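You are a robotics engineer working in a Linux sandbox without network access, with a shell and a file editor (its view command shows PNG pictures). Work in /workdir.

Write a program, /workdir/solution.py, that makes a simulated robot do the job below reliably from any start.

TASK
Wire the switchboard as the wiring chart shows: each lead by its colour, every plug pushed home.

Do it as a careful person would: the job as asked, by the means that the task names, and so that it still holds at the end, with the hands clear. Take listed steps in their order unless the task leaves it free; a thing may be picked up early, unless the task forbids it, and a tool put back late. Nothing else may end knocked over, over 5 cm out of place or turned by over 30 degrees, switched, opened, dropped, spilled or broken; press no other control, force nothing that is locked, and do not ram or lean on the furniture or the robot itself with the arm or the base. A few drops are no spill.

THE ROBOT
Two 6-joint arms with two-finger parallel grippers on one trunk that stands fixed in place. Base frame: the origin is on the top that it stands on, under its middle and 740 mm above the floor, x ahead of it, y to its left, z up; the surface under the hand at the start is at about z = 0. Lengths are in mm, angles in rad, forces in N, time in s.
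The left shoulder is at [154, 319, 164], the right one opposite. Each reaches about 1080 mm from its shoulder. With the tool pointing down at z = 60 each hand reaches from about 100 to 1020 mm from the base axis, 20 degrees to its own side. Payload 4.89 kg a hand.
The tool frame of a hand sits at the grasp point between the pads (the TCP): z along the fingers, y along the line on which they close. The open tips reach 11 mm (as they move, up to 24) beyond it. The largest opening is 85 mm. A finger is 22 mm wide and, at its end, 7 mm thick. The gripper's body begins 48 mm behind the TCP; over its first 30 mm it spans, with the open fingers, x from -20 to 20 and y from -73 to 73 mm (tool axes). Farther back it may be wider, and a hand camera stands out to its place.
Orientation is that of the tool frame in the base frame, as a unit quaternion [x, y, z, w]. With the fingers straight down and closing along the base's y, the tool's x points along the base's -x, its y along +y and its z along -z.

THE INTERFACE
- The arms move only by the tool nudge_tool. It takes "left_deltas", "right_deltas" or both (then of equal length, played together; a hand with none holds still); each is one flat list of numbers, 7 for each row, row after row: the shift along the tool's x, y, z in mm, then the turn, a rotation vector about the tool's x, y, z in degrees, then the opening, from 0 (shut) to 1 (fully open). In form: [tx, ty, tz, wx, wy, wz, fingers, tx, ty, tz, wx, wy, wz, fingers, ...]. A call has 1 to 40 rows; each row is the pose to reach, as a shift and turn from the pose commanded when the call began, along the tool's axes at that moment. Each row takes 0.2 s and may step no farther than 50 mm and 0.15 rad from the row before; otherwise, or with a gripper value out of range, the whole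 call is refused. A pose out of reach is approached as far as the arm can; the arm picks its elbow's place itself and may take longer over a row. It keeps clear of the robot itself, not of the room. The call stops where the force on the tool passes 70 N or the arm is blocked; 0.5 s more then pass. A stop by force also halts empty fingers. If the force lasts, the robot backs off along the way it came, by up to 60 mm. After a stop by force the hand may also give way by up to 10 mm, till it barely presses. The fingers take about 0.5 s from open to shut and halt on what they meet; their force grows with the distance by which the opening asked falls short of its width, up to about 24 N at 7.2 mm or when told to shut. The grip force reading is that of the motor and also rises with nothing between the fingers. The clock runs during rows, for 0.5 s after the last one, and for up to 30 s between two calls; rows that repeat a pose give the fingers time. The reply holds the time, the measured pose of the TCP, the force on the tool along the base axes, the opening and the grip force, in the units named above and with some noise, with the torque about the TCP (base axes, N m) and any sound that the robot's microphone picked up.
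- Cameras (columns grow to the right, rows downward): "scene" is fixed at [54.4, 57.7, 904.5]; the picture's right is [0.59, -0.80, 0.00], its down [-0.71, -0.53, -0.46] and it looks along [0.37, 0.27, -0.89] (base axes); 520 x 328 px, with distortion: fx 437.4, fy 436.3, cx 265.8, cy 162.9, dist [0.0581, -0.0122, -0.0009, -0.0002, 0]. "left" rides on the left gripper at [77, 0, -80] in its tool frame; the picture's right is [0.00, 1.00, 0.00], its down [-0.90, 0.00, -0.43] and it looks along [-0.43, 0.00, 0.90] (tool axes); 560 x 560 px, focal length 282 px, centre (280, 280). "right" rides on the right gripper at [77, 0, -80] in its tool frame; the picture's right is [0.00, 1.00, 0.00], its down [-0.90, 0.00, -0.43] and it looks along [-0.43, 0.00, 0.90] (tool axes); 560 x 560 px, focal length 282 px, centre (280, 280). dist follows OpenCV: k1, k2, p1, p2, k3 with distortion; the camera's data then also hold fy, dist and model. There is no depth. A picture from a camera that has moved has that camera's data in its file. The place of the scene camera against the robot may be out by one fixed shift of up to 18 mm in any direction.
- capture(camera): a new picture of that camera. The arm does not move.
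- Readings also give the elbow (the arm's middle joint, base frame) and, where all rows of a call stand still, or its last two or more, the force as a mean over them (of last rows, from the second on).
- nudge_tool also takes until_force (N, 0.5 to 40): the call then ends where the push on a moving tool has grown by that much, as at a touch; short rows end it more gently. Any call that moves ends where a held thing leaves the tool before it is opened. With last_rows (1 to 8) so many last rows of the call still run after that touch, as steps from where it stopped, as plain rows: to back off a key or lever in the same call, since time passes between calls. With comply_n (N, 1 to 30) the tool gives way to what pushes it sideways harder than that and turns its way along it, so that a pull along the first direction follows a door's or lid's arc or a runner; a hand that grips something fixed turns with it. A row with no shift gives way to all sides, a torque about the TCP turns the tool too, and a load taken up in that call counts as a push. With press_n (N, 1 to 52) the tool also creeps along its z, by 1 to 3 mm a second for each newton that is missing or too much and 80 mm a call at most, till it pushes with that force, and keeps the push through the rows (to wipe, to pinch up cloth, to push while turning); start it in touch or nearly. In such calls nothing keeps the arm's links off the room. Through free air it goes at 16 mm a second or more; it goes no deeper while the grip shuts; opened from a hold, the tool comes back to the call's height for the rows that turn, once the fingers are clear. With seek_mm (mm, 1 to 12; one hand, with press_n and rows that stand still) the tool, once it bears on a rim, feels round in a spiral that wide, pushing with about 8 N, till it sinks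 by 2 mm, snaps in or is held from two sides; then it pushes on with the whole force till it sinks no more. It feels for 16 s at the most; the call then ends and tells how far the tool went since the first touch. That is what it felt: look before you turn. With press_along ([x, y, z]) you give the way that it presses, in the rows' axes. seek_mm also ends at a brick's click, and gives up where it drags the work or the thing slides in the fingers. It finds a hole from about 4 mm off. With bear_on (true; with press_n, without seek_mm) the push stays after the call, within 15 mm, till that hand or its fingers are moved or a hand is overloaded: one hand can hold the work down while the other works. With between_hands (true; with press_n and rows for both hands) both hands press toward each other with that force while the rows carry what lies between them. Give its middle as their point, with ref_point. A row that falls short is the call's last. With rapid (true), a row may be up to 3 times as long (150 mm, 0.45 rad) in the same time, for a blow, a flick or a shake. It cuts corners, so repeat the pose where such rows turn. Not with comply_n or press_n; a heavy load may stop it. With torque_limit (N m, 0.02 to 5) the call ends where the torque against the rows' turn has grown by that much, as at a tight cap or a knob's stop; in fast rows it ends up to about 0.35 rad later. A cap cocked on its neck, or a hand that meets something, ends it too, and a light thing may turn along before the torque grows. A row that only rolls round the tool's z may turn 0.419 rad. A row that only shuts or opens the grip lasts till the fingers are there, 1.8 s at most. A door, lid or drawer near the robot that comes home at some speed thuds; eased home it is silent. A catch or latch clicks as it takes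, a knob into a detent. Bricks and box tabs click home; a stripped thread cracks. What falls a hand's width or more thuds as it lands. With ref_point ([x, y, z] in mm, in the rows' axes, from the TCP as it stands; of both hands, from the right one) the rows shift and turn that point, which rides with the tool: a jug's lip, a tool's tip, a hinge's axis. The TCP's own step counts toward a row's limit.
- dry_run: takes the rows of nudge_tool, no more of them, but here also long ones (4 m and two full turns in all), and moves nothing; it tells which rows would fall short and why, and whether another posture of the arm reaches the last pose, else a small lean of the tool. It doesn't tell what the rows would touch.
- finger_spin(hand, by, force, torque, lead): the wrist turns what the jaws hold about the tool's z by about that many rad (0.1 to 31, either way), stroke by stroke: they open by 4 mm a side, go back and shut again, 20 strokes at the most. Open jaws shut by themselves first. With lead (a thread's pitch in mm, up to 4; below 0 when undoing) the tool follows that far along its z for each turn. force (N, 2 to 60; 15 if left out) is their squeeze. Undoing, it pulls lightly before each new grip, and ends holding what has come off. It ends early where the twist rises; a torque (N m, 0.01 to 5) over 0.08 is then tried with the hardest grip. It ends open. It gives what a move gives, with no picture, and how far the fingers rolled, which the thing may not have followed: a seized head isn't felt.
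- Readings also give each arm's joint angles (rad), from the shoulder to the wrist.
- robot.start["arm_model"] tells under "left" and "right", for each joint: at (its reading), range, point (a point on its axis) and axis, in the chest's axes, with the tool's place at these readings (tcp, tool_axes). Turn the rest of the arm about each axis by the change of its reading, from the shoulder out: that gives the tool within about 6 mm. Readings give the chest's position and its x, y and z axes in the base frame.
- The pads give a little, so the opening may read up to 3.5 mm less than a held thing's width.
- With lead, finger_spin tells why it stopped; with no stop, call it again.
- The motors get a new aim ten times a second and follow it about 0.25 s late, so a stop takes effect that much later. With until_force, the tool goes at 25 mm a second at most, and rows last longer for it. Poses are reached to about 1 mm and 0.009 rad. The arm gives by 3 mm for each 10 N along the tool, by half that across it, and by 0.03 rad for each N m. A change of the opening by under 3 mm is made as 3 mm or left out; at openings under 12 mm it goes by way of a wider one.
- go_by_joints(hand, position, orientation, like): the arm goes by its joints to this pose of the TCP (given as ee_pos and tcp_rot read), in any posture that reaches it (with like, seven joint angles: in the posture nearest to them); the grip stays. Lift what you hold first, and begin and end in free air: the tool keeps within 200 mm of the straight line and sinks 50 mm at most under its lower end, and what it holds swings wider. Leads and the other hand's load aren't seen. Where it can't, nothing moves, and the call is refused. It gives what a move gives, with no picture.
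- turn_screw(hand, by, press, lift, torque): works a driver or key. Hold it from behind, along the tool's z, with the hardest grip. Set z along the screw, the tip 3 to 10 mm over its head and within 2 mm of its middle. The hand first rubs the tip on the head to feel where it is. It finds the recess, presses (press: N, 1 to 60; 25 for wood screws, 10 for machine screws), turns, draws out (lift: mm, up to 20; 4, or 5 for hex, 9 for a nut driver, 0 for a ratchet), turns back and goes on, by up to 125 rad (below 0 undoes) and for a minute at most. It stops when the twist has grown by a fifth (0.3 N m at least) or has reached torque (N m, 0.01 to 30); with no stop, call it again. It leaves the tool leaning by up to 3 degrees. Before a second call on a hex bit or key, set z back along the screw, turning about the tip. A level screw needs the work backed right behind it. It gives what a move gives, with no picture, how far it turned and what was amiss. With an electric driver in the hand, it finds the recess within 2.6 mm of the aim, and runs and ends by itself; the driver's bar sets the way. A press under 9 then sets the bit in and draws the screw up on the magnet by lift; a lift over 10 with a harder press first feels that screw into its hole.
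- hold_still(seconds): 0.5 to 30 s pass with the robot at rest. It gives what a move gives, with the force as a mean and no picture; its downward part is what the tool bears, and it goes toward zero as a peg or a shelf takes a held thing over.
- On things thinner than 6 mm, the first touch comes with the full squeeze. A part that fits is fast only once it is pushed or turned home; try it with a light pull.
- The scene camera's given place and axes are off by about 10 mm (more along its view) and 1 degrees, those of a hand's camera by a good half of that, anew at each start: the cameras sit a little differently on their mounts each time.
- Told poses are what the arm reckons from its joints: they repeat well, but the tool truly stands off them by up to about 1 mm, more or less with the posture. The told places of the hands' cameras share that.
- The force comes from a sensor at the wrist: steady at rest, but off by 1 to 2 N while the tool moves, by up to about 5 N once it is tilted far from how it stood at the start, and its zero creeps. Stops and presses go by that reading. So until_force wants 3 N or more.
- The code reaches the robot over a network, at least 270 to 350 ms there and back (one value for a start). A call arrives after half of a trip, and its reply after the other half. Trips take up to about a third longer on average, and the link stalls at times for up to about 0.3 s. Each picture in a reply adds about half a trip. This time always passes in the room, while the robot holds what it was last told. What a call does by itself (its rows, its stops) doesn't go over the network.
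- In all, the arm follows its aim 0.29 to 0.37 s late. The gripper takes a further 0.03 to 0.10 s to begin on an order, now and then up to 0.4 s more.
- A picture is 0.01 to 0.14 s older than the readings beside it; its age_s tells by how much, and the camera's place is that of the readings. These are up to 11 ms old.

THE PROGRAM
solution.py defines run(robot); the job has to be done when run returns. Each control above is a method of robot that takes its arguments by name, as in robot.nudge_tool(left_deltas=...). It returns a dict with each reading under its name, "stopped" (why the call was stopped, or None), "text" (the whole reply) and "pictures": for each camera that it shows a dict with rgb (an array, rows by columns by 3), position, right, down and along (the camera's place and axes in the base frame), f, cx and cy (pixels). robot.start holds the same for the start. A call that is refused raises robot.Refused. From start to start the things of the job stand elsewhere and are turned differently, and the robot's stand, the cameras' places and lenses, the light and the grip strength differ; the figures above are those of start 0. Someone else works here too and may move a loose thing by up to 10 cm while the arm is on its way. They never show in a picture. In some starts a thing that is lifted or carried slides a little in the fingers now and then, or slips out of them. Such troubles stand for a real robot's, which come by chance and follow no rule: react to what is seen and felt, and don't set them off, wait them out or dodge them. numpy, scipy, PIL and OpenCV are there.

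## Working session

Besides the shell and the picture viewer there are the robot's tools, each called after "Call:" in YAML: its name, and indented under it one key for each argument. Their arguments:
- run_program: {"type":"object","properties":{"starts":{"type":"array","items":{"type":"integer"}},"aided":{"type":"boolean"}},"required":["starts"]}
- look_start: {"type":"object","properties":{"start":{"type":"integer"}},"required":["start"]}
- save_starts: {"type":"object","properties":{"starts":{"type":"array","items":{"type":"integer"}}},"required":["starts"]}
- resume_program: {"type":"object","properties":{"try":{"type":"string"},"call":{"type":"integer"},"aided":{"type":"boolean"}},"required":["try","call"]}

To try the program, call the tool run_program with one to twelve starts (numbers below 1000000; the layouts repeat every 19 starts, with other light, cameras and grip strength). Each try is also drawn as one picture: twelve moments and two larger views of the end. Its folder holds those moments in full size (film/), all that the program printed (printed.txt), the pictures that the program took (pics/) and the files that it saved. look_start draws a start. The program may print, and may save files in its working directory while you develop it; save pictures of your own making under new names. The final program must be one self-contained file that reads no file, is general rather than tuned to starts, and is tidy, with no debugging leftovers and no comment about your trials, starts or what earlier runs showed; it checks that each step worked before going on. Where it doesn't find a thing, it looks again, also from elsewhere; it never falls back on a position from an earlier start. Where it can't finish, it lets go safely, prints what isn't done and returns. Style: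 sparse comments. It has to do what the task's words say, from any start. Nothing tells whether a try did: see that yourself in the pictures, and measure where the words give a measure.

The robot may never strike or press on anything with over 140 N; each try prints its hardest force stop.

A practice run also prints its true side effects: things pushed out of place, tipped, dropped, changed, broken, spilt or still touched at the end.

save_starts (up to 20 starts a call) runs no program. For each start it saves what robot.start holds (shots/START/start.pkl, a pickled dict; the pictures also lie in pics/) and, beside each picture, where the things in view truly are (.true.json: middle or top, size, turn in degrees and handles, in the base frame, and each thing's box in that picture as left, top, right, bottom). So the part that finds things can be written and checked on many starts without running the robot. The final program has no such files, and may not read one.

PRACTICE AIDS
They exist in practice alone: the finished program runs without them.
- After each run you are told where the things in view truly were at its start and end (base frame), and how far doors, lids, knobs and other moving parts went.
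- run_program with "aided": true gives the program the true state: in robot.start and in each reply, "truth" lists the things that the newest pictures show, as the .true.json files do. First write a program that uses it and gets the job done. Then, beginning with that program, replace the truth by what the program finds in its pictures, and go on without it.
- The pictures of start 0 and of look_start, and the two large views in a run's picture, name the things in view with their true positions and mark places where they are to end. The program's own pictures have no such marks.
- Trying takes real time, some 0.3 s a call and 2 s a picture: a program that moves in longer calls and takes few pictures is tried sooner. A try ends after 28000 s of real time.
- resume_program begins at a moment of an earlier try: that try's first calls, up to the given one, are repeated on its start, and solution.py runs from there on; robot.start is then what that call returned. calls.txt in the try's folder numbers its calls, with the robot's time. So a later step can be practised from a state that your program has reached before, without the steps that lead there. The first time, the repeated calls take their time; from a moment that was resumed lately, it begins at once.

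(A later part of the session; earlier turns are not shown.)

View /workdir/v/scenes_a.png

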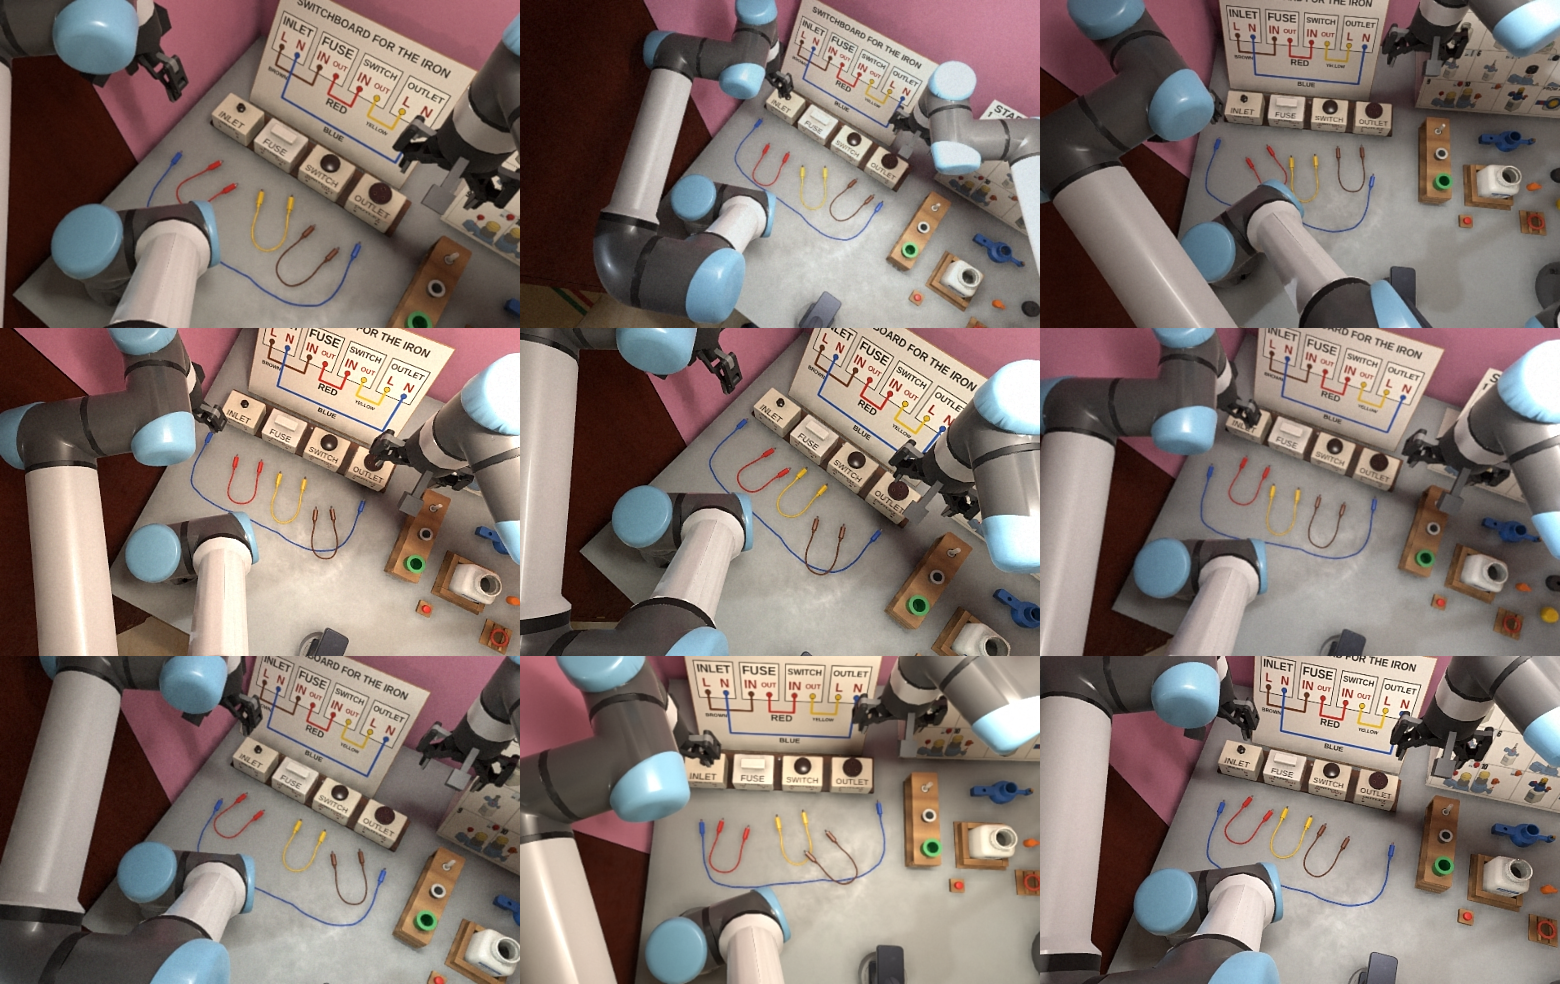

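View /workdir/v/scenes_b.png

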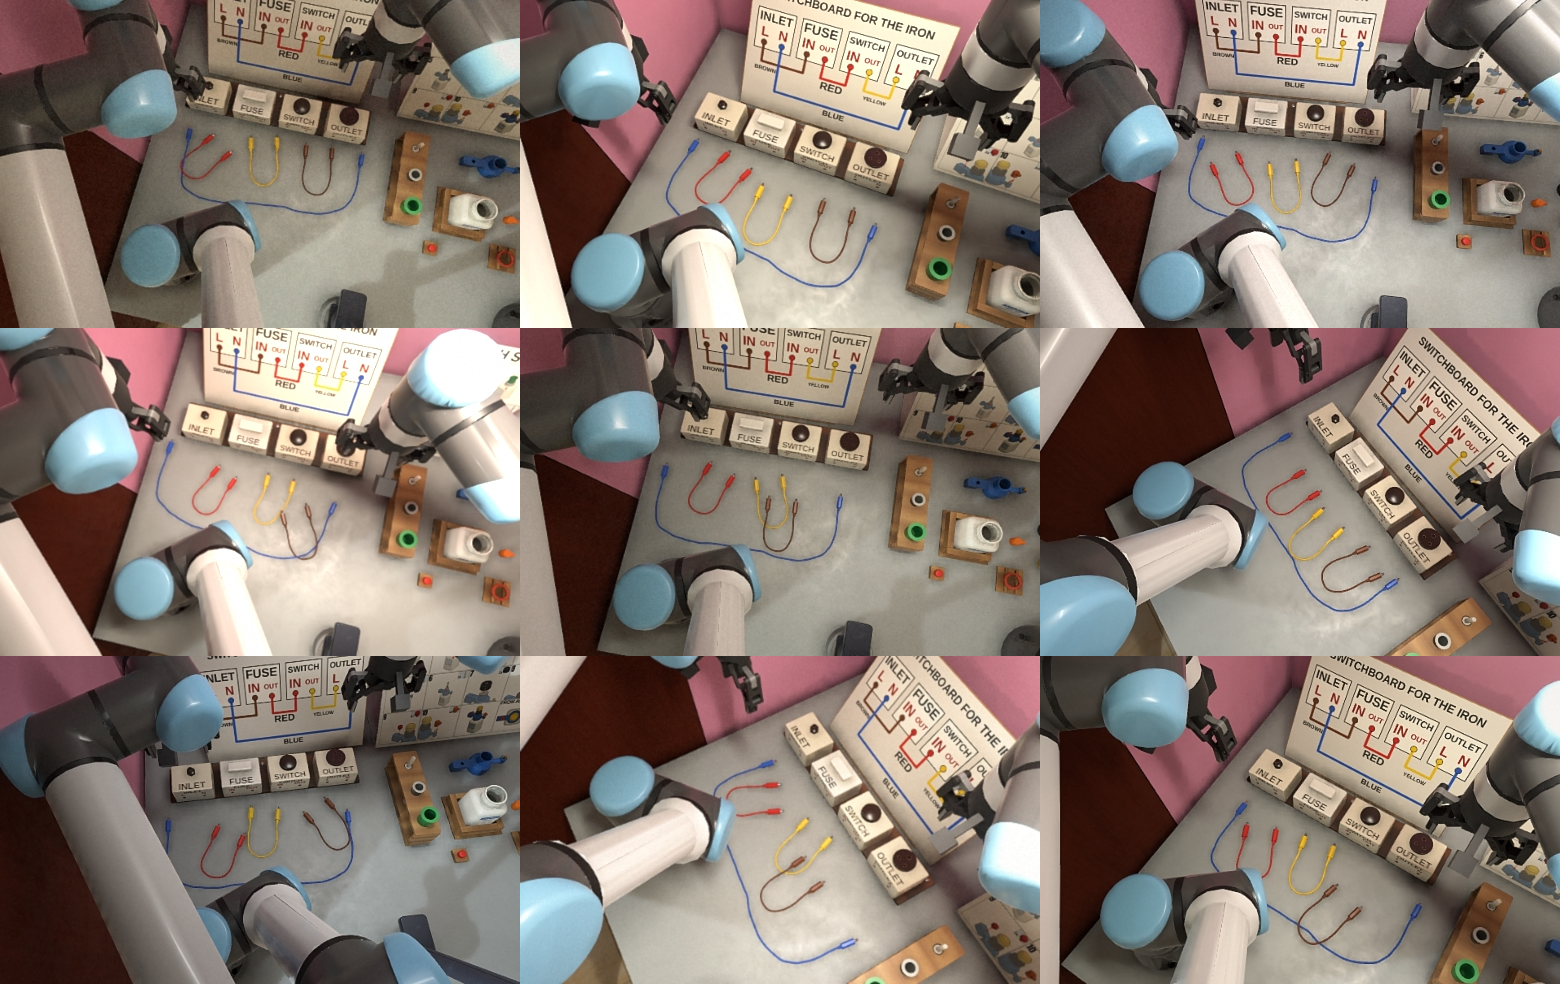

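View /workdir/v/s0.png

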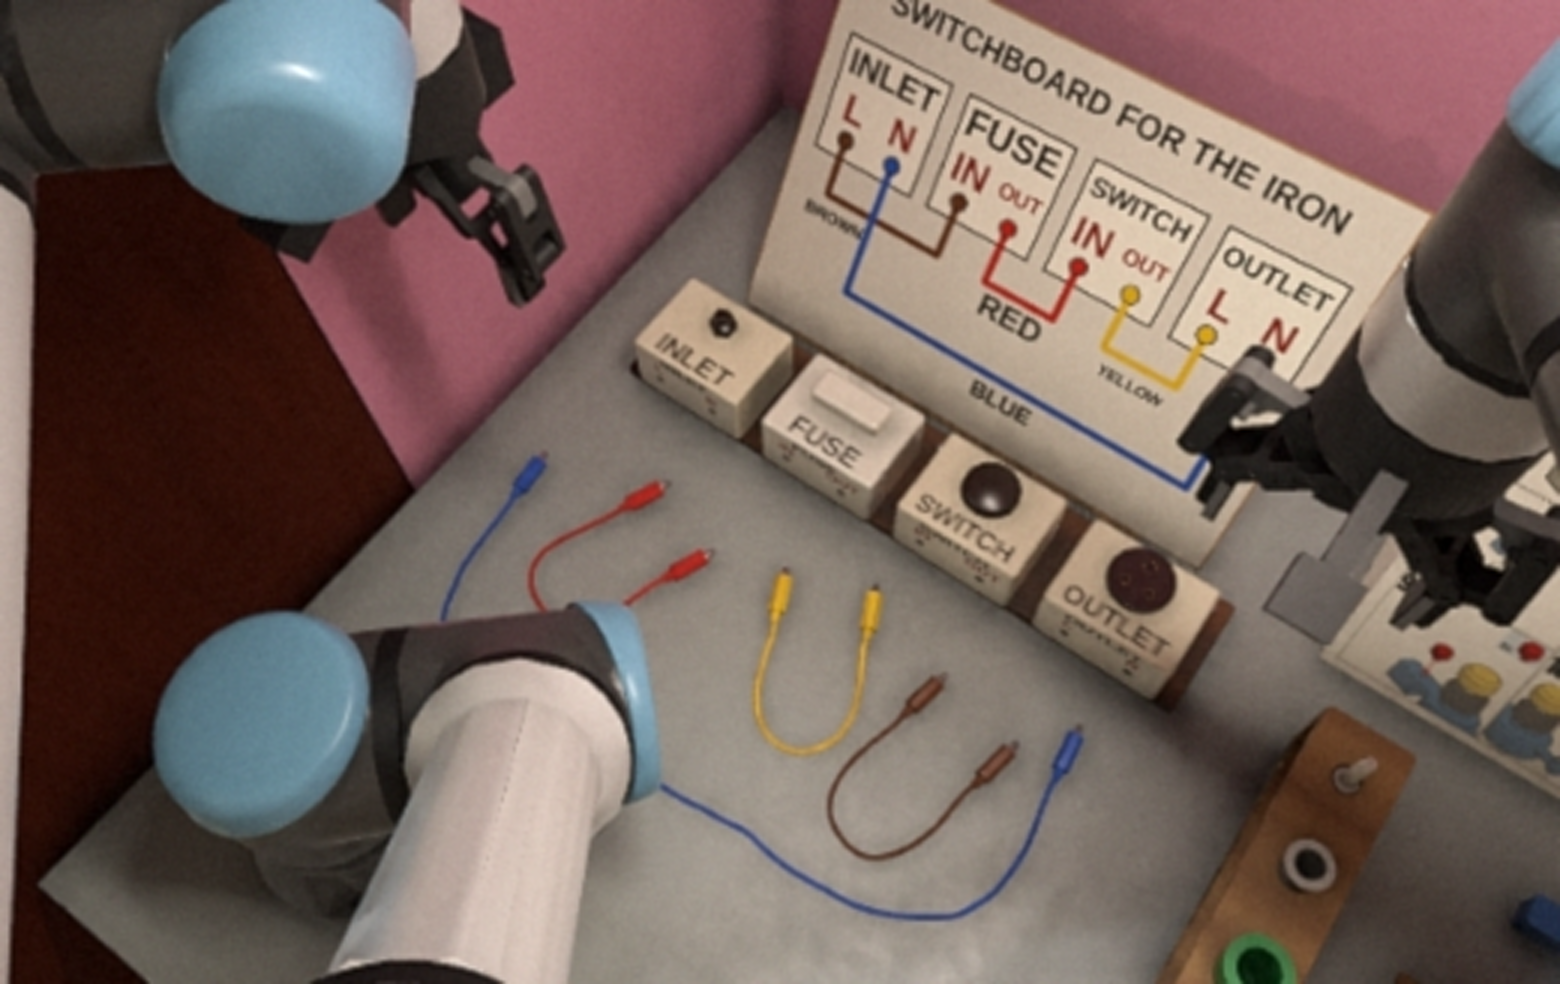

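```bash
cd /workdir; python3 -c "
import cv2, numpy as np, json, pickle
for cam in ('left','right'):
  for name,rng in (('a',range(0,6)),('b',range(6,12)),('c',range(12,18))):
    ims=[cv2.imread(f'shots/{i}/pics/000_{cam}.png') for i in rng]
    rows=[np.hstack(ims[k:k+3]) for k in (0,3)]
    cv2.imwrite(f'v/{cam}_{name}.png',np.vstack(rows))
for i in range(19):
    t=json.load(open(f'shots/{i}/pics/000_scene.true.json'))
    s=pickle.load(open(f'shots/{i}/start.pkl','rb'))
    print(i, s['left_ee_pos'], s['right_ee_pos'], s['chest position'], s['arm_model']['left']['point'][0], s['arm_model']['right']['point'][0])
    print('    ',[(x['name'][:2],int(x['centre'][0]),int(x['centre'][1]),int(x['centre'][2]),int(x['yaw'])) for x in t['things'] if 'plug' in x['name']])
    print('    ',[(x['name'],x['centre']) for x in t['things'] if 'plug' not in x['name'] and 'lead' not in x['name']])
"
```

```text
0 [309.0, 468.4, 326.1] [388.4, 13.7, 363.4] [0.0, -0.0, 164.1] [60.0, 420.0, 0.0] [60.0, -420.0, 0.0]
     [('br', 345, 158, 6, -101), ('br', 331, 91, 6, -101), ('re', 353, 418, 6, -113), ('re', 327, 356, 6, -113), ('ye', 347, 286, 6, -66), ('ye', 375, 224, 6, -66), ('bl', 316, 502, 6, -84), ('bl', 367, 55, 6, -83)]
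     [('pump plunger', [430.0, -95.0, 60.0]), ('pump barrel', [360.0, -95.0, 52.0]), ('dip tube', [285.0, -95.0, 57.0]), ('starch bottle', [310.0, -245.0, 64.0])]
1 [376.5, 415.7, 317.7] [472.1, 49.4, 275.7] [0.1, -0.0, 164.0] [60.0, 420.0, 0.0] [60.0, -420.0, 0.0]
     [('br', 383, 130, 6, -102), ('br', 369, 63, 6, -101), ('re', 323, 407, 6, -80), ('re', 335, 339, 6, -80), ('ye', 326, 272, 6, -56), ('ye', 363, 215, 6, -56), ('bl', 379, 478, 6, -92), ('bl', 366, 29, 6, -92)]
     [('pump plunger', [430.0, -95.0, 60.0]), ('pump barrel', [360.0, -95.0, 52.0]), ('dip tube', [285.0, -95.0, 57.0]), ('wiring chart', [637.0, 312.0, 132.0])]
2 [308.3, 469.1, 313.8] [473.9, 35.1, 307.5] [0.0, 0.1, 163.9] [60.0, 420.0, 0.0] [60.0, -420.0, 0.0]
     [('br', 369, 160, 6, -82), ('br', 378, 93, 6, -82), ('re', 316, 406, 6, -52), ('re', 357, 352, 6, -52), ('ye', 327, 289, 6, -81), ('ye', 338, 222, 6, -81), ('bl', 364, 506, 6, -99), ('bl', 295, 62, 6, -99)]
     [('pump plunger', [430.0, -95.0, 60.0]), ('pump barrel', [360.0, -95.0, 52.0]), ('dip tube', [285.0, -95.0, 57.0]), ('wiring chart', [637.0, 290.0, 132.0])]
3 [332.3, 452.3, 284.1] [384.0, 55.5, 348.6] [0.0, -0.1, 164.0] [60.0, 420.0, 0.0] [60.0, -420.0, 0.0]
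     [('br', 305, 148, 6, -72), ('br', 326, 108, 6, -57), ('re', 344, 401, 6, -77), ('re', 360, 335, 6, -77), ('ye', 352, 275, 6, -78), ('ye', 366, 209, 6, -78), ('bl', 375, 499, 6, -90), ('bl', 379, 49, 6, -87)]
     [('pump plunger', [430.0, -95.0, 60.0]), ('pump barrel', [360.0, -95.0, 52.0]), ('dip tube', [285.0, -95.0, 57.0]), ('wiring chart', [638.0, 255.0, 132.0])]
4 [319.9, 461.3, 340.2] [386.1, 44.8, 320.1] [-0.0, -0.1, 164.1] [60.0, 420.0, 0.0] [60.0, -420.0, 0.0]
     [('br', 307, 177, 6, -67), ('br', 332, 116, 6, -66), ('re', 379, 390, 6, -105), ('re', 361, 324, 6, -105), ('ye', 389, 288, 6, -92), ('ye', 386, 220, 6, -92), ('bl', 396, 499, 6, -92), ('bl', 378, 49, 6, -92)]
     [('pump plunger', [430.0, -95.0, 60.0]), ('pump barrel', [360.0, -95.0, 52.0]), ('dip tube', [285.0, -95.0, 57.0]), ('starch bottle', [310.0, -245.0, 64.0])]
5 [385.9, 407.4, 274.2] [388.6, 1.2, 378.2] [0.1, -0.2, 164.0] [60.0, 420.0, 0.0] [60.0, -420.0, 0.0]
     [('br', 337, 186, 6, -86), ('br', 342, 118, 6, -86), ('re', 367, 414, 6, -93), ('re', 364, 346, 6, -93), ('ye', 321, 310, 6, -78), ('ye', 335, 244, 6, -78), ('bl', 311, 488, 6, -80), ('bl', 386, 45, 6, -80)]
     [('pump plunger', [430.0, -95.0, 60.0]), ('pump barrel', [360.0, -95.0, 52.0]), ('dip tube', [285.0, -95.0, 57.0]), ('wiring chart', [636.0, 252.0, 132.0])]
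6 [367.2, 424.7, 328.0] [474.4, 18.0, 322.5] [0.1, -0.1, 164.0] [60.0, 420.0, 0.0] [60.0, -420.0, 0.0]
     [('br', 339, 130, 6, -54), ('br', 379, 75, 6, -54), ('re', 365, 418, 6, -106), ('re', 346, 352, 6, -106), ('ye', 371, 250, 6, -85), ('ye', 378, 182, 6, -85), ('bl', 316, 459, 6, -84), ('bl', 362, 11, 6, -84)]
     [('pump plunger', [430.0, -95.0, 60.0]), ('pump barrel', [360.0, -95.0, 52.0]), ('dip tube', [285.0, -95.0, 57.0]), ('wiring chart', [634.0, 330.0, 132.0])]
7 [385.8, 406.5, 337.5] [472.4, 45.2, 303.9] [0.0, -0.1, 164.0] [60.0, 420.0, 0.0] [60.0, -420.0, 0.0]
     [('br', 265, 167, 10, -43), ('br', 318, 117, 6, -47), ('re', 334, 396, 6, -104), ('re', 318, 330, 6, -103), ('ye', 348, 251, 6, -77), ('ye', 363, 184, 6, -77), ('bl', 328, 442, 6, -82), ('bl', 395, -3, 6, -82)]
     [('pump plunger', [430.0, -95.0, 60.0]), ('pump barrel', [360.0, -95.0, 52.0]), ('dip tube', [285.0, -95.0, 57.0]), ('wiring chart', [633.0, 250.0, 132.0])]
8 [388.6, 403.9, 292.1] [387.9, 21.3, 335.5] [-0.1, 0.0, 164.0] [60.0, 420.0, 0.0] [60.0, -420.0, 0.0]
     [('br', 338, 185, 6, -107), ('br', 319, 120, 6, -107), ('re', 370, 393, 6, -112), ('re', 345, 330, 6, -112), ('ye', 360, 290, 6, -98), ('ye', 351, 223, 6, -98), ('bl', 337, 455, 6, -91), ('bl', 328, 5, 6, -91)]
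     [('pump plunger', [430.0, -95.0, 60.0]), ('pump barrel', [360.0, -95.0, 52.0]), ('dip tube', [285.0, -95.0, 57.0]), ('wiring chart', [643.0, 227.0, 132.0])]
9 [352.2, 437.8, 330.6] [465.6, 93.6, 334.6] [-0.0, 0.2, 163.9] [60.0, 420.0, 0.0] [60.0, -420.0, 0.0]
     [('br', 386, 159, 6, -84), ('br', 393, 91, 6, -84), ('re', 360, 415, 6, -127), ('re', 326, 359, 6, -126), ('ye', 374, 304, 6, -77), ('ye', 389, 238, 6, -77), ('bl', 363, 469, 7, -84), ('bl', 393, 14, 6, -90)]
     [('pump plunger', [430.0, -95.0, 60.0]), ('wiring chart', [638.0, 255.0, 132.0]), ('pump barrel', [360.0, -95.0, 52.0]), ('dip tube', [285.0, -95.0, 57.0])]
10 [304.7, 470.7, 297.1] [388.4, 3.9, 382.9] [-0.1, 0.0, 164.1] [60.0, 420.0, 0.0] [60.0, -420.0, 0.0]
     [('br', 355, 148, 6, -88), ('br', 357, 80, 6, -88), ('re', 388, 399, 6, -109), ('re', 366, 335, 6, -109), ('ye', 338, 289, 6, -91), ('ye', 337, 221, 6, -91), ('bl', 390, 477, 6, -96), ('bl', 340, 29, 6, -96)]
     [('pump plunger', [430.0, -95.0, 60.0]), ('pump barrel', [360.0, -95.0, 52.0]), ('dip tube', [285.0, -95.0, 57.0]), ('starch bottle', [310.0, -245.0, 64.0])]
11 [318.2, 462.4, 298.0] [385.3, 48.7, 379.0] [0.1, 0.2, 164.1] [60.0, 420.0, 0.0] [60.0, -420.0, 0.0]
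     [('br', 384, 155, 6, -112), ('br', 359, 92, 6, -111), ('re', 327, 434, 6, -59), ('re', 362, 376, 6, -59), ('ye', 341, 295, 6, -78), ('ye', 354, 229, 6, -78), ('bl', 392, 477, 6, -98), ('bl', 327, 32, 6, -98)]
     [('pump plunger', [430.0, -95.0, 60.0]), ('pump barrel', [360.0, -95.0, 52.0]), ('dip tube', [285.0, -95.0, 57.0]), ('wiring chart', [640.0, 275.0, 132.0])]
12 [316.5, 463.5, 383.0] [383.2, 63.6, 332.4] [-0.1, -0.1, 164.0] [60.0, 420.0, 0.0] [60.0, -420.0, 0.0]
     [('br', 278, 184, 6, -63), ('br', 312, 128, 6, -63), ('re', 361, 386, 6, -115), ('re', 339, 335, 6, -109), ('ye', 367, 249, 6, -91), ('ye', 366, 181, 6, -91), ('bl', 397, 519, 6, -93), ('bl', 335, 68, 6, -101)]
     [('pump barrel', [360.0, -95.0, 52.0]), ('pump plunger', [430.0, -95.0, 60.0]), ('dip tube', [285.0, -95.0, 57.0]), ('wiring chart', [638.0, 255.0, 132.0])]
13 [380.4, 412.5, 334.8] [474.4, 5.0, 326.9] [0.2, 0.0, 164.1] [60.0, 420.0, 0.0] [60.0, -420.0, 0.0]
     [('br', 303, 244, 7, -87), ('br', 307, 176, 6, -87), ('re', 366, 415, 6, -109), ('re', 344, 350, 6, -109), ('ye', 344, 283, 6, -72), ('ye', 365, 218, 6, -72), ('bl', 340, 518, 6, -90), ('bl', 340, 68, 6, -90)]
     [('pump plunger', [430.0, -95.0, 60.0]), ('pump barrel', [360.0, -95.0, 52.0]), ('dip tube', [285.0, -95.0, 57.0]), ('wiring chart', [638.0, 273.0, 132.0])]
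14 [361.3, 430.3, 375.7] [473.2, 39.0, 301.3] [-0.1, 0.2, 164.0] [60.0, 420.0, 0.0] [60.0, -420.0, 0.0]
     [('br', 358, 142, 6, -100), ('br', 345, 75, 6, -100), ('re', 340, 384, 6, -90), ('re', 341, 316, 6, -90), ('ye', 322, 272, 6, -80), ('ye', 334, 205, 6, -80), ('bl', 368, 493, 6, -90), ('bl', 367, 43, 6, -90)]
     [('pump plunger', [430.0, -95.0, 60.0]), ('pump barrel', [360.0, -95.0, 52.0]), ('dip tube', [285.0, -95.0, 57.0]), ('wiring chart', [638.0, 247.0, 132.0])]
15 [378.3, 414.5, 332.5] [473.7, 28.9, 275.6] [0.1, 0.0, 164.0] [60.0, 420.0, 0.0] [60.0, -420.0, 0.0]
     [('br', 351, 157, 6, -60), ('br', 384, 98, 6, -60), ('re', 342, 392, 6, -118), ('re', 310, 331, 6, -118), ('ye', 381, 300, 6, -101), ('ye', 368, 234, 6, -101), ('bl', 371, 508, 6, -94), ('bl', 342, 59, 6, -94)]
     [('pump plunger', [430.0, -95.0, 60.0]), ('pump barrel', [360.0, -95.0, 52.0]), ('wiring chart', [637.0, 189.0, 132.0]), ('dip tube', [285.0, -95.0, 57.0])]
16 [323.3, 459.0, 276.5] [473.9, 23.3, 315.3] [-0.1, -0.1, 163.9] [60.0, 420.0, 0.0] [60.0, -420.0, 0.0]
     [('br', 301, 193, 6, -83), ('br', 308, 126, 6, -85), ('re', 342, 386, 6, -115), ('re', 314, 324, 6, -115), ('ye', 354, 265, 6, -71), ('ye', 377, 201, 6, -71), ('bl', 360, 442, 6, -97), ('bl', 303, -4, 6, -97)]
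     [('pump plunger', [430.0, -95.0, 60.0]), ('pump barrel', [360.0, -95.0, 52.0]), ('dip tube', [285.0, -95.0, 57.0]), ('wiring chart', [638.0, 255.0, 132.0])]
17 [318.7, 462.3, 333.4] [387.5, 33.2, 329.8] [-0.1, -0.1, 163.9] [60.0, 420.0, 0.0] [60.0, -420.0, 0.0]
     [('br', 308, 189, 6, -106), ('br', 293, 122, 6, -106), ('re', 325, 424, 6, -67), ('re', 351, 361, 6, -67), ('ye', 372, 299, 6, -78), ('ye', 385, 233, 6, -78), ('bl', 367, 466, 6, -90), ('bl', 367, 16, 6, -92)]
     [('pump plunger', [430.0, -95.0, 60.0]), ('pump barrel', [360.0, -95.0, 52.0]), ('dip tube', [285.0, -95.0, 57.0]), ('starch bottle', [310.0, -245.0, 64.0])]
18 [327.2, 455.5, 362.4] [385.5, 48.0, 324.6] [-0.0, 0.0, 163.9] [60.0, 420.0, 0.0] [60.0, -420.0, 0.0]
     [('br', 394, 191, 6, -93), ('br', 387, 123, 6, -95), ('re', 306, 392, 6, -66), ('re', 325, 337, 6, -60), ('ye', 341, 273, 6, -105), ('ye', 322, 212, 6, -103), ('bl', 315, 439, 6, -80), ('bl', 396, -4, 6, -80)]
     [('pump plunger', [430.0, -95.0, 60.0]), ('pump barrel', [360.0, -95.0, 52.0]), ('dip tube', [285.0, -95.0, 57.0]), ('starch bottle', [310.0, -245.0, 64.0])]
```

View /workdir/v/left_a.png

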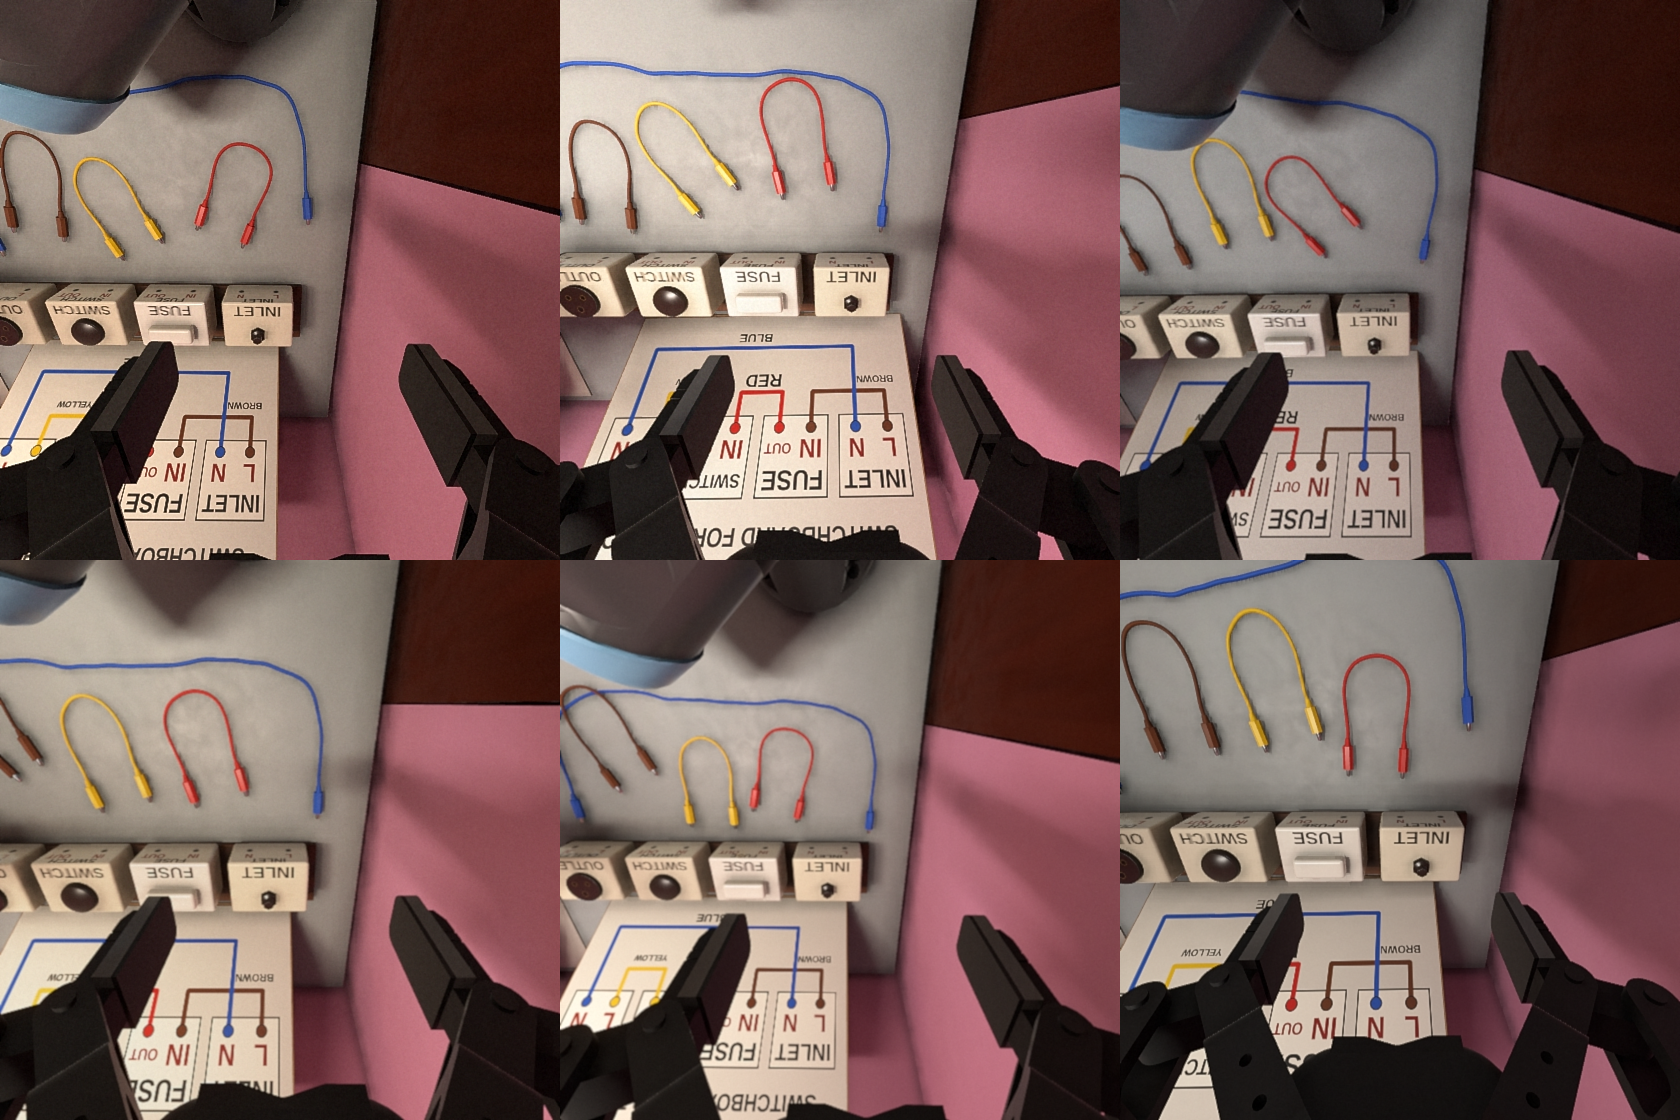

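View /workdir/v/right_c.png

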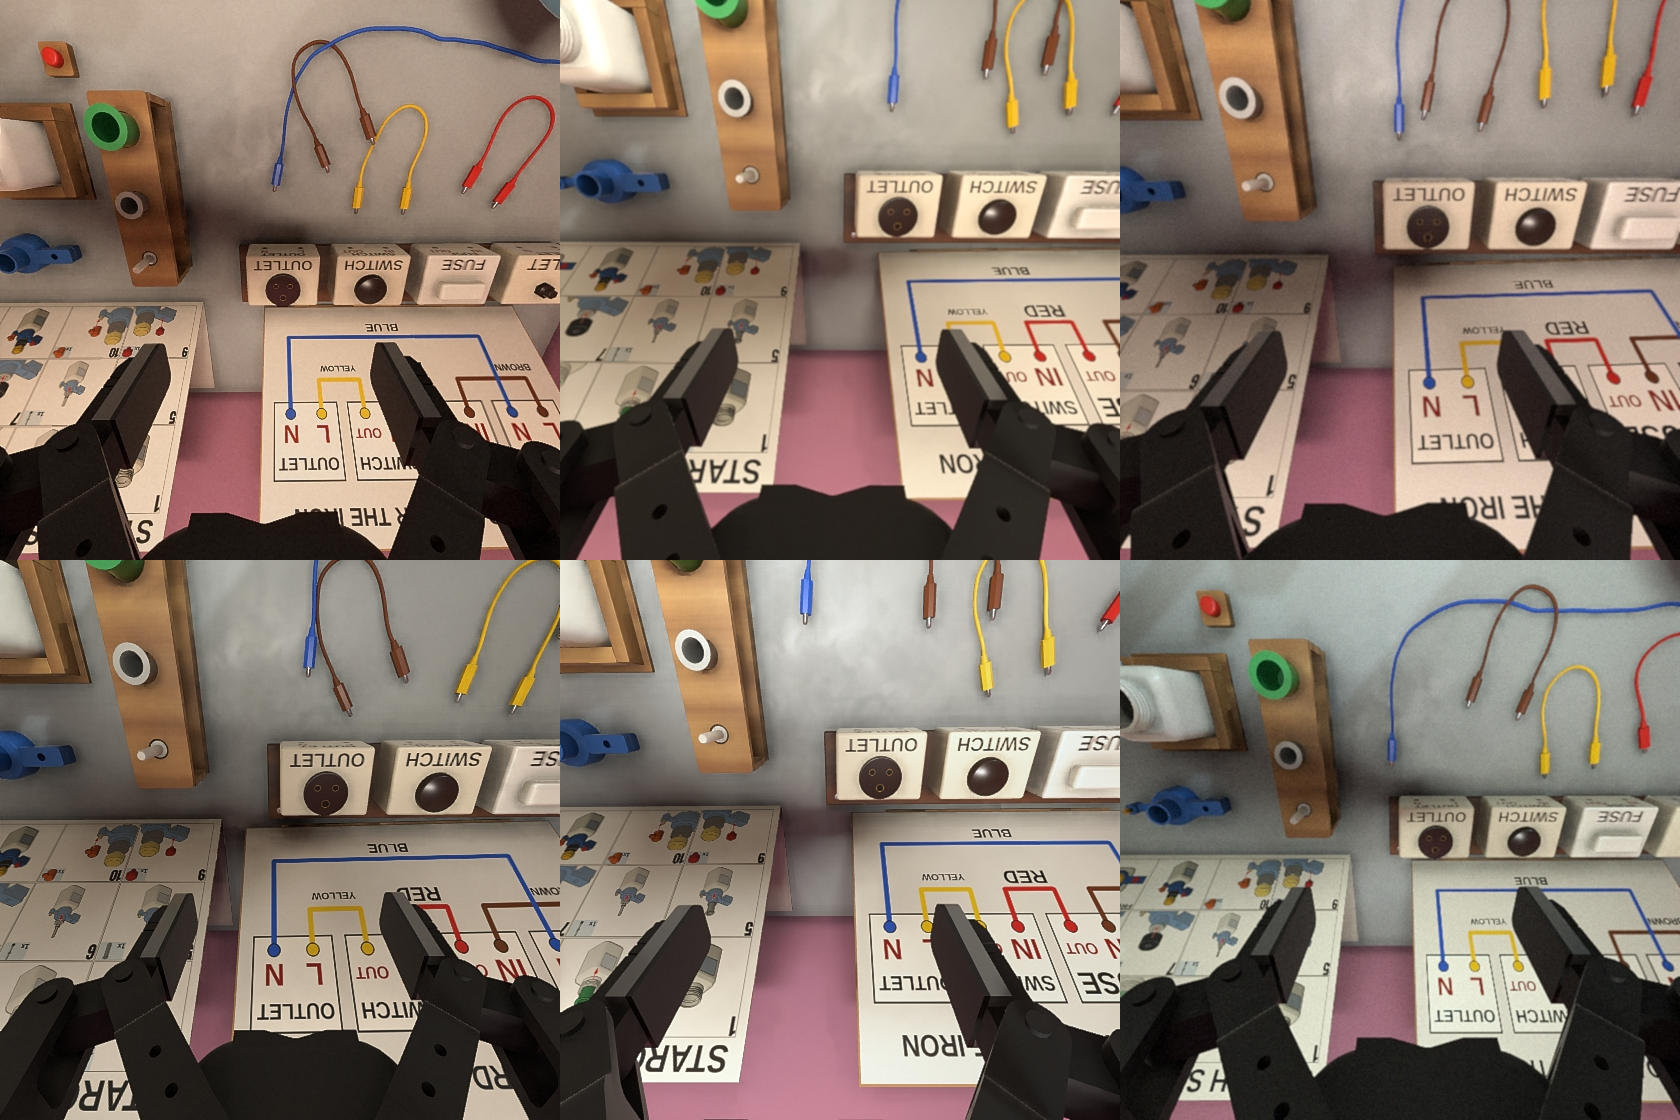

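```bash
cd /workdir; mkdir -p dev; cat > dev/base.py <<'EOF'
import numpy as np, cv2, pickle, time
from scipy.spatial.transform import Rotation as Rot

DOWN = np.diag([-1.0, 1.0, -1.0])

def orient(yaw=0.0, tilt=0.0, roll=0.0):
    """Tool axes: fingers down, leaning forward by tilt, heading yaw (degrees)."""
    return Rot.from_euler('ZXY', [yaw, roll, -tilt], degrees=True).as_matrix() @ DOWN

class Arm:
    def __init__(s, robot, side, sh):
        s.robot, s.side, s.sh = robot, side, sh
        s.grip = 1.0
    @property
    def p(s): return np.array(s.sh['r'][s.side+'_ee_pos'], float)
    @property
    def R(s): return Rot.from_quat(s.sh['r'][s.side+'_tcp_rot']).as_matrix()
    @property
    def F(s): return np.array(s.sh['r'][s.side+'_contact_force'], float)
    @property
    def width(s): return s.sh['r'][s.side+'_width']
    def rows(s, p, R, grip, step=40., astep=7.5):
        d = s.R.T @ (np.asarray(p, float) - s.p)
        w = Rot.from_matrix(s.R.T @ R).as_rotvec(degrees=True)
        n = int(max(1, np.ceil(np.linalg.norm(d)/step), np.ceil(np.linalg.norm(w)/astep)))
        return [[*(d*k/n), *(w*k/n), grip] for k in range(1, n+1)]
    def send(s, rows, **kw):
        r = s.robot.nudge_tool(**{s.side+'_deltas': [float(v) for row in rows for v in row]}, **kw)
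        s.sh['r'] = r
        return r
    def move(s, p, R=None, grip=None, step=40., astep=7.5, hold=0, **kw):
        R = s.R if R is None else R
        if grip is not None: s.grip = grip
        rows = s.rows(p, R, s.grip, step, astep)
        rows += [rows[-1]]*hold
        r = s.send(rows, **kw)
        print(s.side, 'move', np.round(p,1), '->', s.p, 'ang', np.round(np.degrees(Rot.from_matrix(s.R.T@R).magnitude()),2), 'F', s.F, 'w', s.width, r['stopped'], 't', r['time'], list(r.get('pictures',{})))
        return r
    def look(s):
        r = s.robot.capture(camera=s.side)
        return r
EOF
cat dev/base.py > solution.py; cat >> solution.py <<'EOF'

def run(robot):
    sh = {'r': robot.start}
    L, Rr = Arm(robot,'left',sh), Arm(robot,'right',sh)
    log=[]
    def shot(a):
        r=a.look(); log.append((dict(sh['r'],pictures=None), r)); return r
    r=Rr.move([350,-150,330], orient())
    print(r['text']); print(r.keys())
    r=L.move([400,270,260], orient())
    r=shot(L); print(r['text']); print(r.keys())
    L.move([400,400,120], orient(0,20)); shot(L)
    L.move([400,400,60], orient(0,25)); shot(L)
    L.move([420,400,45], orient(0,25), grip=0.3); shot(L)
    L.move([420,300,45], orient(0,25)); shot(L)
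    L.move([420,200,45], orient(0,25)); shot(L)
    L.move([420,100,45], orient(0,25)); shot(L)
    L.move([400,100,100], orient(0,25), grip=1); shot(L)
    L.move([400,250,150], orient(0,45)); shot(L)
    L.move([345,158,60], orient(-11,0)); shot(L)
    L.move([345,158,40], orient(-11,20), grip=0.3); shot(L)
    L.move([345,158,40], orient(-11,20), grip=0.0, hold=3); shot(L)
    L.move([345,158,200], orient(0,0), grip=1); shot(L)
    robot.capture(camera='scene')
    pickle.dump(log, open('log.pkl','wb'))
EOF
```

```text
(no output)
```

Call:
run_program:
  starts: [0]
  aided: true

```text
start 0: the program ran to its end; ended at 33 s after 28 calls; force stops 1, the hardest at 79 N; side effects: none; picture: runs/003_start0/film.png
truly, at the start (base frame, mm): brown lead middle [267.0, 139.0, 3.0]; brown plug middle [345.0, 158.0, 6.0], turned -101.0 degrees; brown plug middle [331.0, 91.0, 6.0], turned -101.0 degrees; red lead middle [274.0, 415.0, 3.0]; red plug middle [353.0, 418.0, 6.0], turned -113.0 degrees; red plug middle [327.0, 356.0, 6.0], turned -113.0 degrees; yellow lead middle [295.0, 226.0, 3.0]; yellow plug middle [347.0, 286.0, 6.0], turned -66.0 degrees; yellow plug middle [375.0, 224.0, 6.0], turned -66.0 degrees; blue lead middle [215.0, 264.0, 2.0]; blue plug middle [316.0, 502.0, 6.0], turned -84.0 degrees; blue plug middle [367.0, 55.0, 6.0], turned -83.0 degrees; pump plunger middle [430.0, -95.0, 60.0], turned -90.0 degrees; pump barrel middle [360.0, -95.0, 52.0], turned -90.0 degrees; dip tube middle [285.0, -95.0, 57.0], turned -90.0 degrees; starch bottle middle [310.0, -245.0, 64.0], turned -90.0 degrees
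truly, at the end (base frame, mm): brown lead middle [267.0, 139.0, 3.0]; brown plug middle [345.0, 158.0, 6.0], turned -101.0 degrees; brown plug middle [331.0, 91.0, 6.0], turned -101.0 degrees; red lead middle [274.0, 415.0, 3.0]; red plug middle [353.0, 418.0, 6.0], turned -113.0 degrees; red plug middle [327.0, 356.0, 6.0], turned -113.0 degrees; yellow lead middle [295.0, 226.0, 3.0]; yellow plug middle [347.0, 286.0, 6.0], turned -66.0 degrees; yellow plug middle [375.0, 224.0, 6.0], turned -66.0 degrees; blue lead middle [215.0, 264.0, 2.0]; blue plug middle [316.0, 502.0, 6.0], turned -84.0 degrees; blue plug middle [367.0, 55.0, 6.0], turned -83.0 degrees; dip tube middle [285.0, -95.0, 57.0], turned -90.0 degrees; pump barrel middle [360.0, -95.0, 52.0], turned -90.0 degrees; pump plunger middle [430.0, -95.0, 60.0], turned -90.0 degrees; starch bottle middle [310.0, -245.0, 64.0], turned -90.0 degrees
 0.0
left_joint angles: [-0.75, -0.691, 0.0, 2.066, 1.381, 1.571, -0.749]
left_elbow: [-134.0, 230.2, 490.9]
right_ee_pos: [349.9, -149.5, 329.7]
right_tcp_rot: [0.0, 1.0, 0.002, 0.001]
right_contact_force: [0.0, 0.3, 0.5]
right_wrist_torque: [-0.06, 0.01, -0.01]
right_width: 85.2
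right_finger_force: 0.1
right_joint angles: [0.405, -0.286, 0.0, 1.857, 1.574, 1.567, 0.405]
right_elbow: [-52.9, -461.0, 572.0]
right joints allow a turn about the tool's z of: [2.618, -3.316]
chest position: [0.0, -0.0, 164.1]
chest axes: [[1.0, -0.0001, 0.0], [0.0001, 1.0, 0.0], [0.0, 0.0, 1.0]]
dict_keys(['stopped', 'text', 'time', 'left_ee_pos', 'left_tcp_rot', 'left_contact_force', 'left_wrist_torque', 'left_width', 'left_finger_force', 'left_joint angles', 'left_elbow', 'right_ee_pos', 'right_tcp_rot', 'right_contact_force', 'right_wrist_torque', 'right_width', 'right_finger_force', 'right_joint angles', 'right_elbow', "right joints allow a turn about the tool's z of", 'chest position', 'chest axes', 'truth', 'pictures'])
left move [400 270 260] -> [399.2 269.7 260.1] ang 0.36 F [ 0.3 -0.3 -0.1] w 85.2 None t 4.0 []
taken
dict_keys(['stopped', 'text', 'taken', 'truth', 'pictures'])
left move [400 400 120] -> [401.2 400.1 120.4] ang 0.37 F [ 0.3 -1.1  0.6] w 85.2 None t 6.5 []
left move [400 400  60] -> [400.2 400.1  79.6] ang 1.61 F [-0.2 -0.3  1.1] w 85.2 None t 8.4 []
left move [420 400  45] -> [400.8 400.6  79. ] ang 1.61 F [-0.4 -0.8  0.7] w 25.7 None t 10.7 []
left move [420 300  45] -> [400.9 399.   77.9] ang 1.61 F [-0.2 -0.8  0.7] w 25.7 None t 12.5 []
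left move [420 200  45] -> [416.  211.6  44.2] ang 2.75 F [-14.8  42.7   2.2] w 67.9 None t 15.2 []
left move [420 100  45] -> [417.3 205.1  40.7] ang 1.68 F [-3.3 14.2  5.2] w 80.9 stopped in row 2 (left hand): the force on the tool passed its limit at 79 N (the readings are from after the stop); the commanded pose is now the measured one t 16.9 []
left move [400 100 100] -> [401.4  97.7  99.1] ang 0.54 F [-0.1 -0.4  0.4] w 85.2 None t 19.2 []
left move [400 250 150] -> [400.1 250.5 150.3] ang 0.37 F [-0.3 -0.5  0.5] w 85.2 None t 21.7 []
left move [345 158  60] -> [344.9 158.8  59.8] ang 0.61 F [0.  0.4 0.2] w 85.2 None t 24.6 []
left move [345 158  40] -> [345.5 157.1  39.4] ang 0.33 F [-0.4 -1.   0.9] w 25.7 None t 26.8 []
left move [345 158  40] -> [344.7 158.   40.4] ang 0.33 F [-0.3 -0.7  0.6] w 0.0 None t 29.1 []
left move [345 158 200] -> [345.3 157.7 199.7] ang 0.34 F [ 0.3  0.4 -0.3] w 85.2 None t 31.4 []
```

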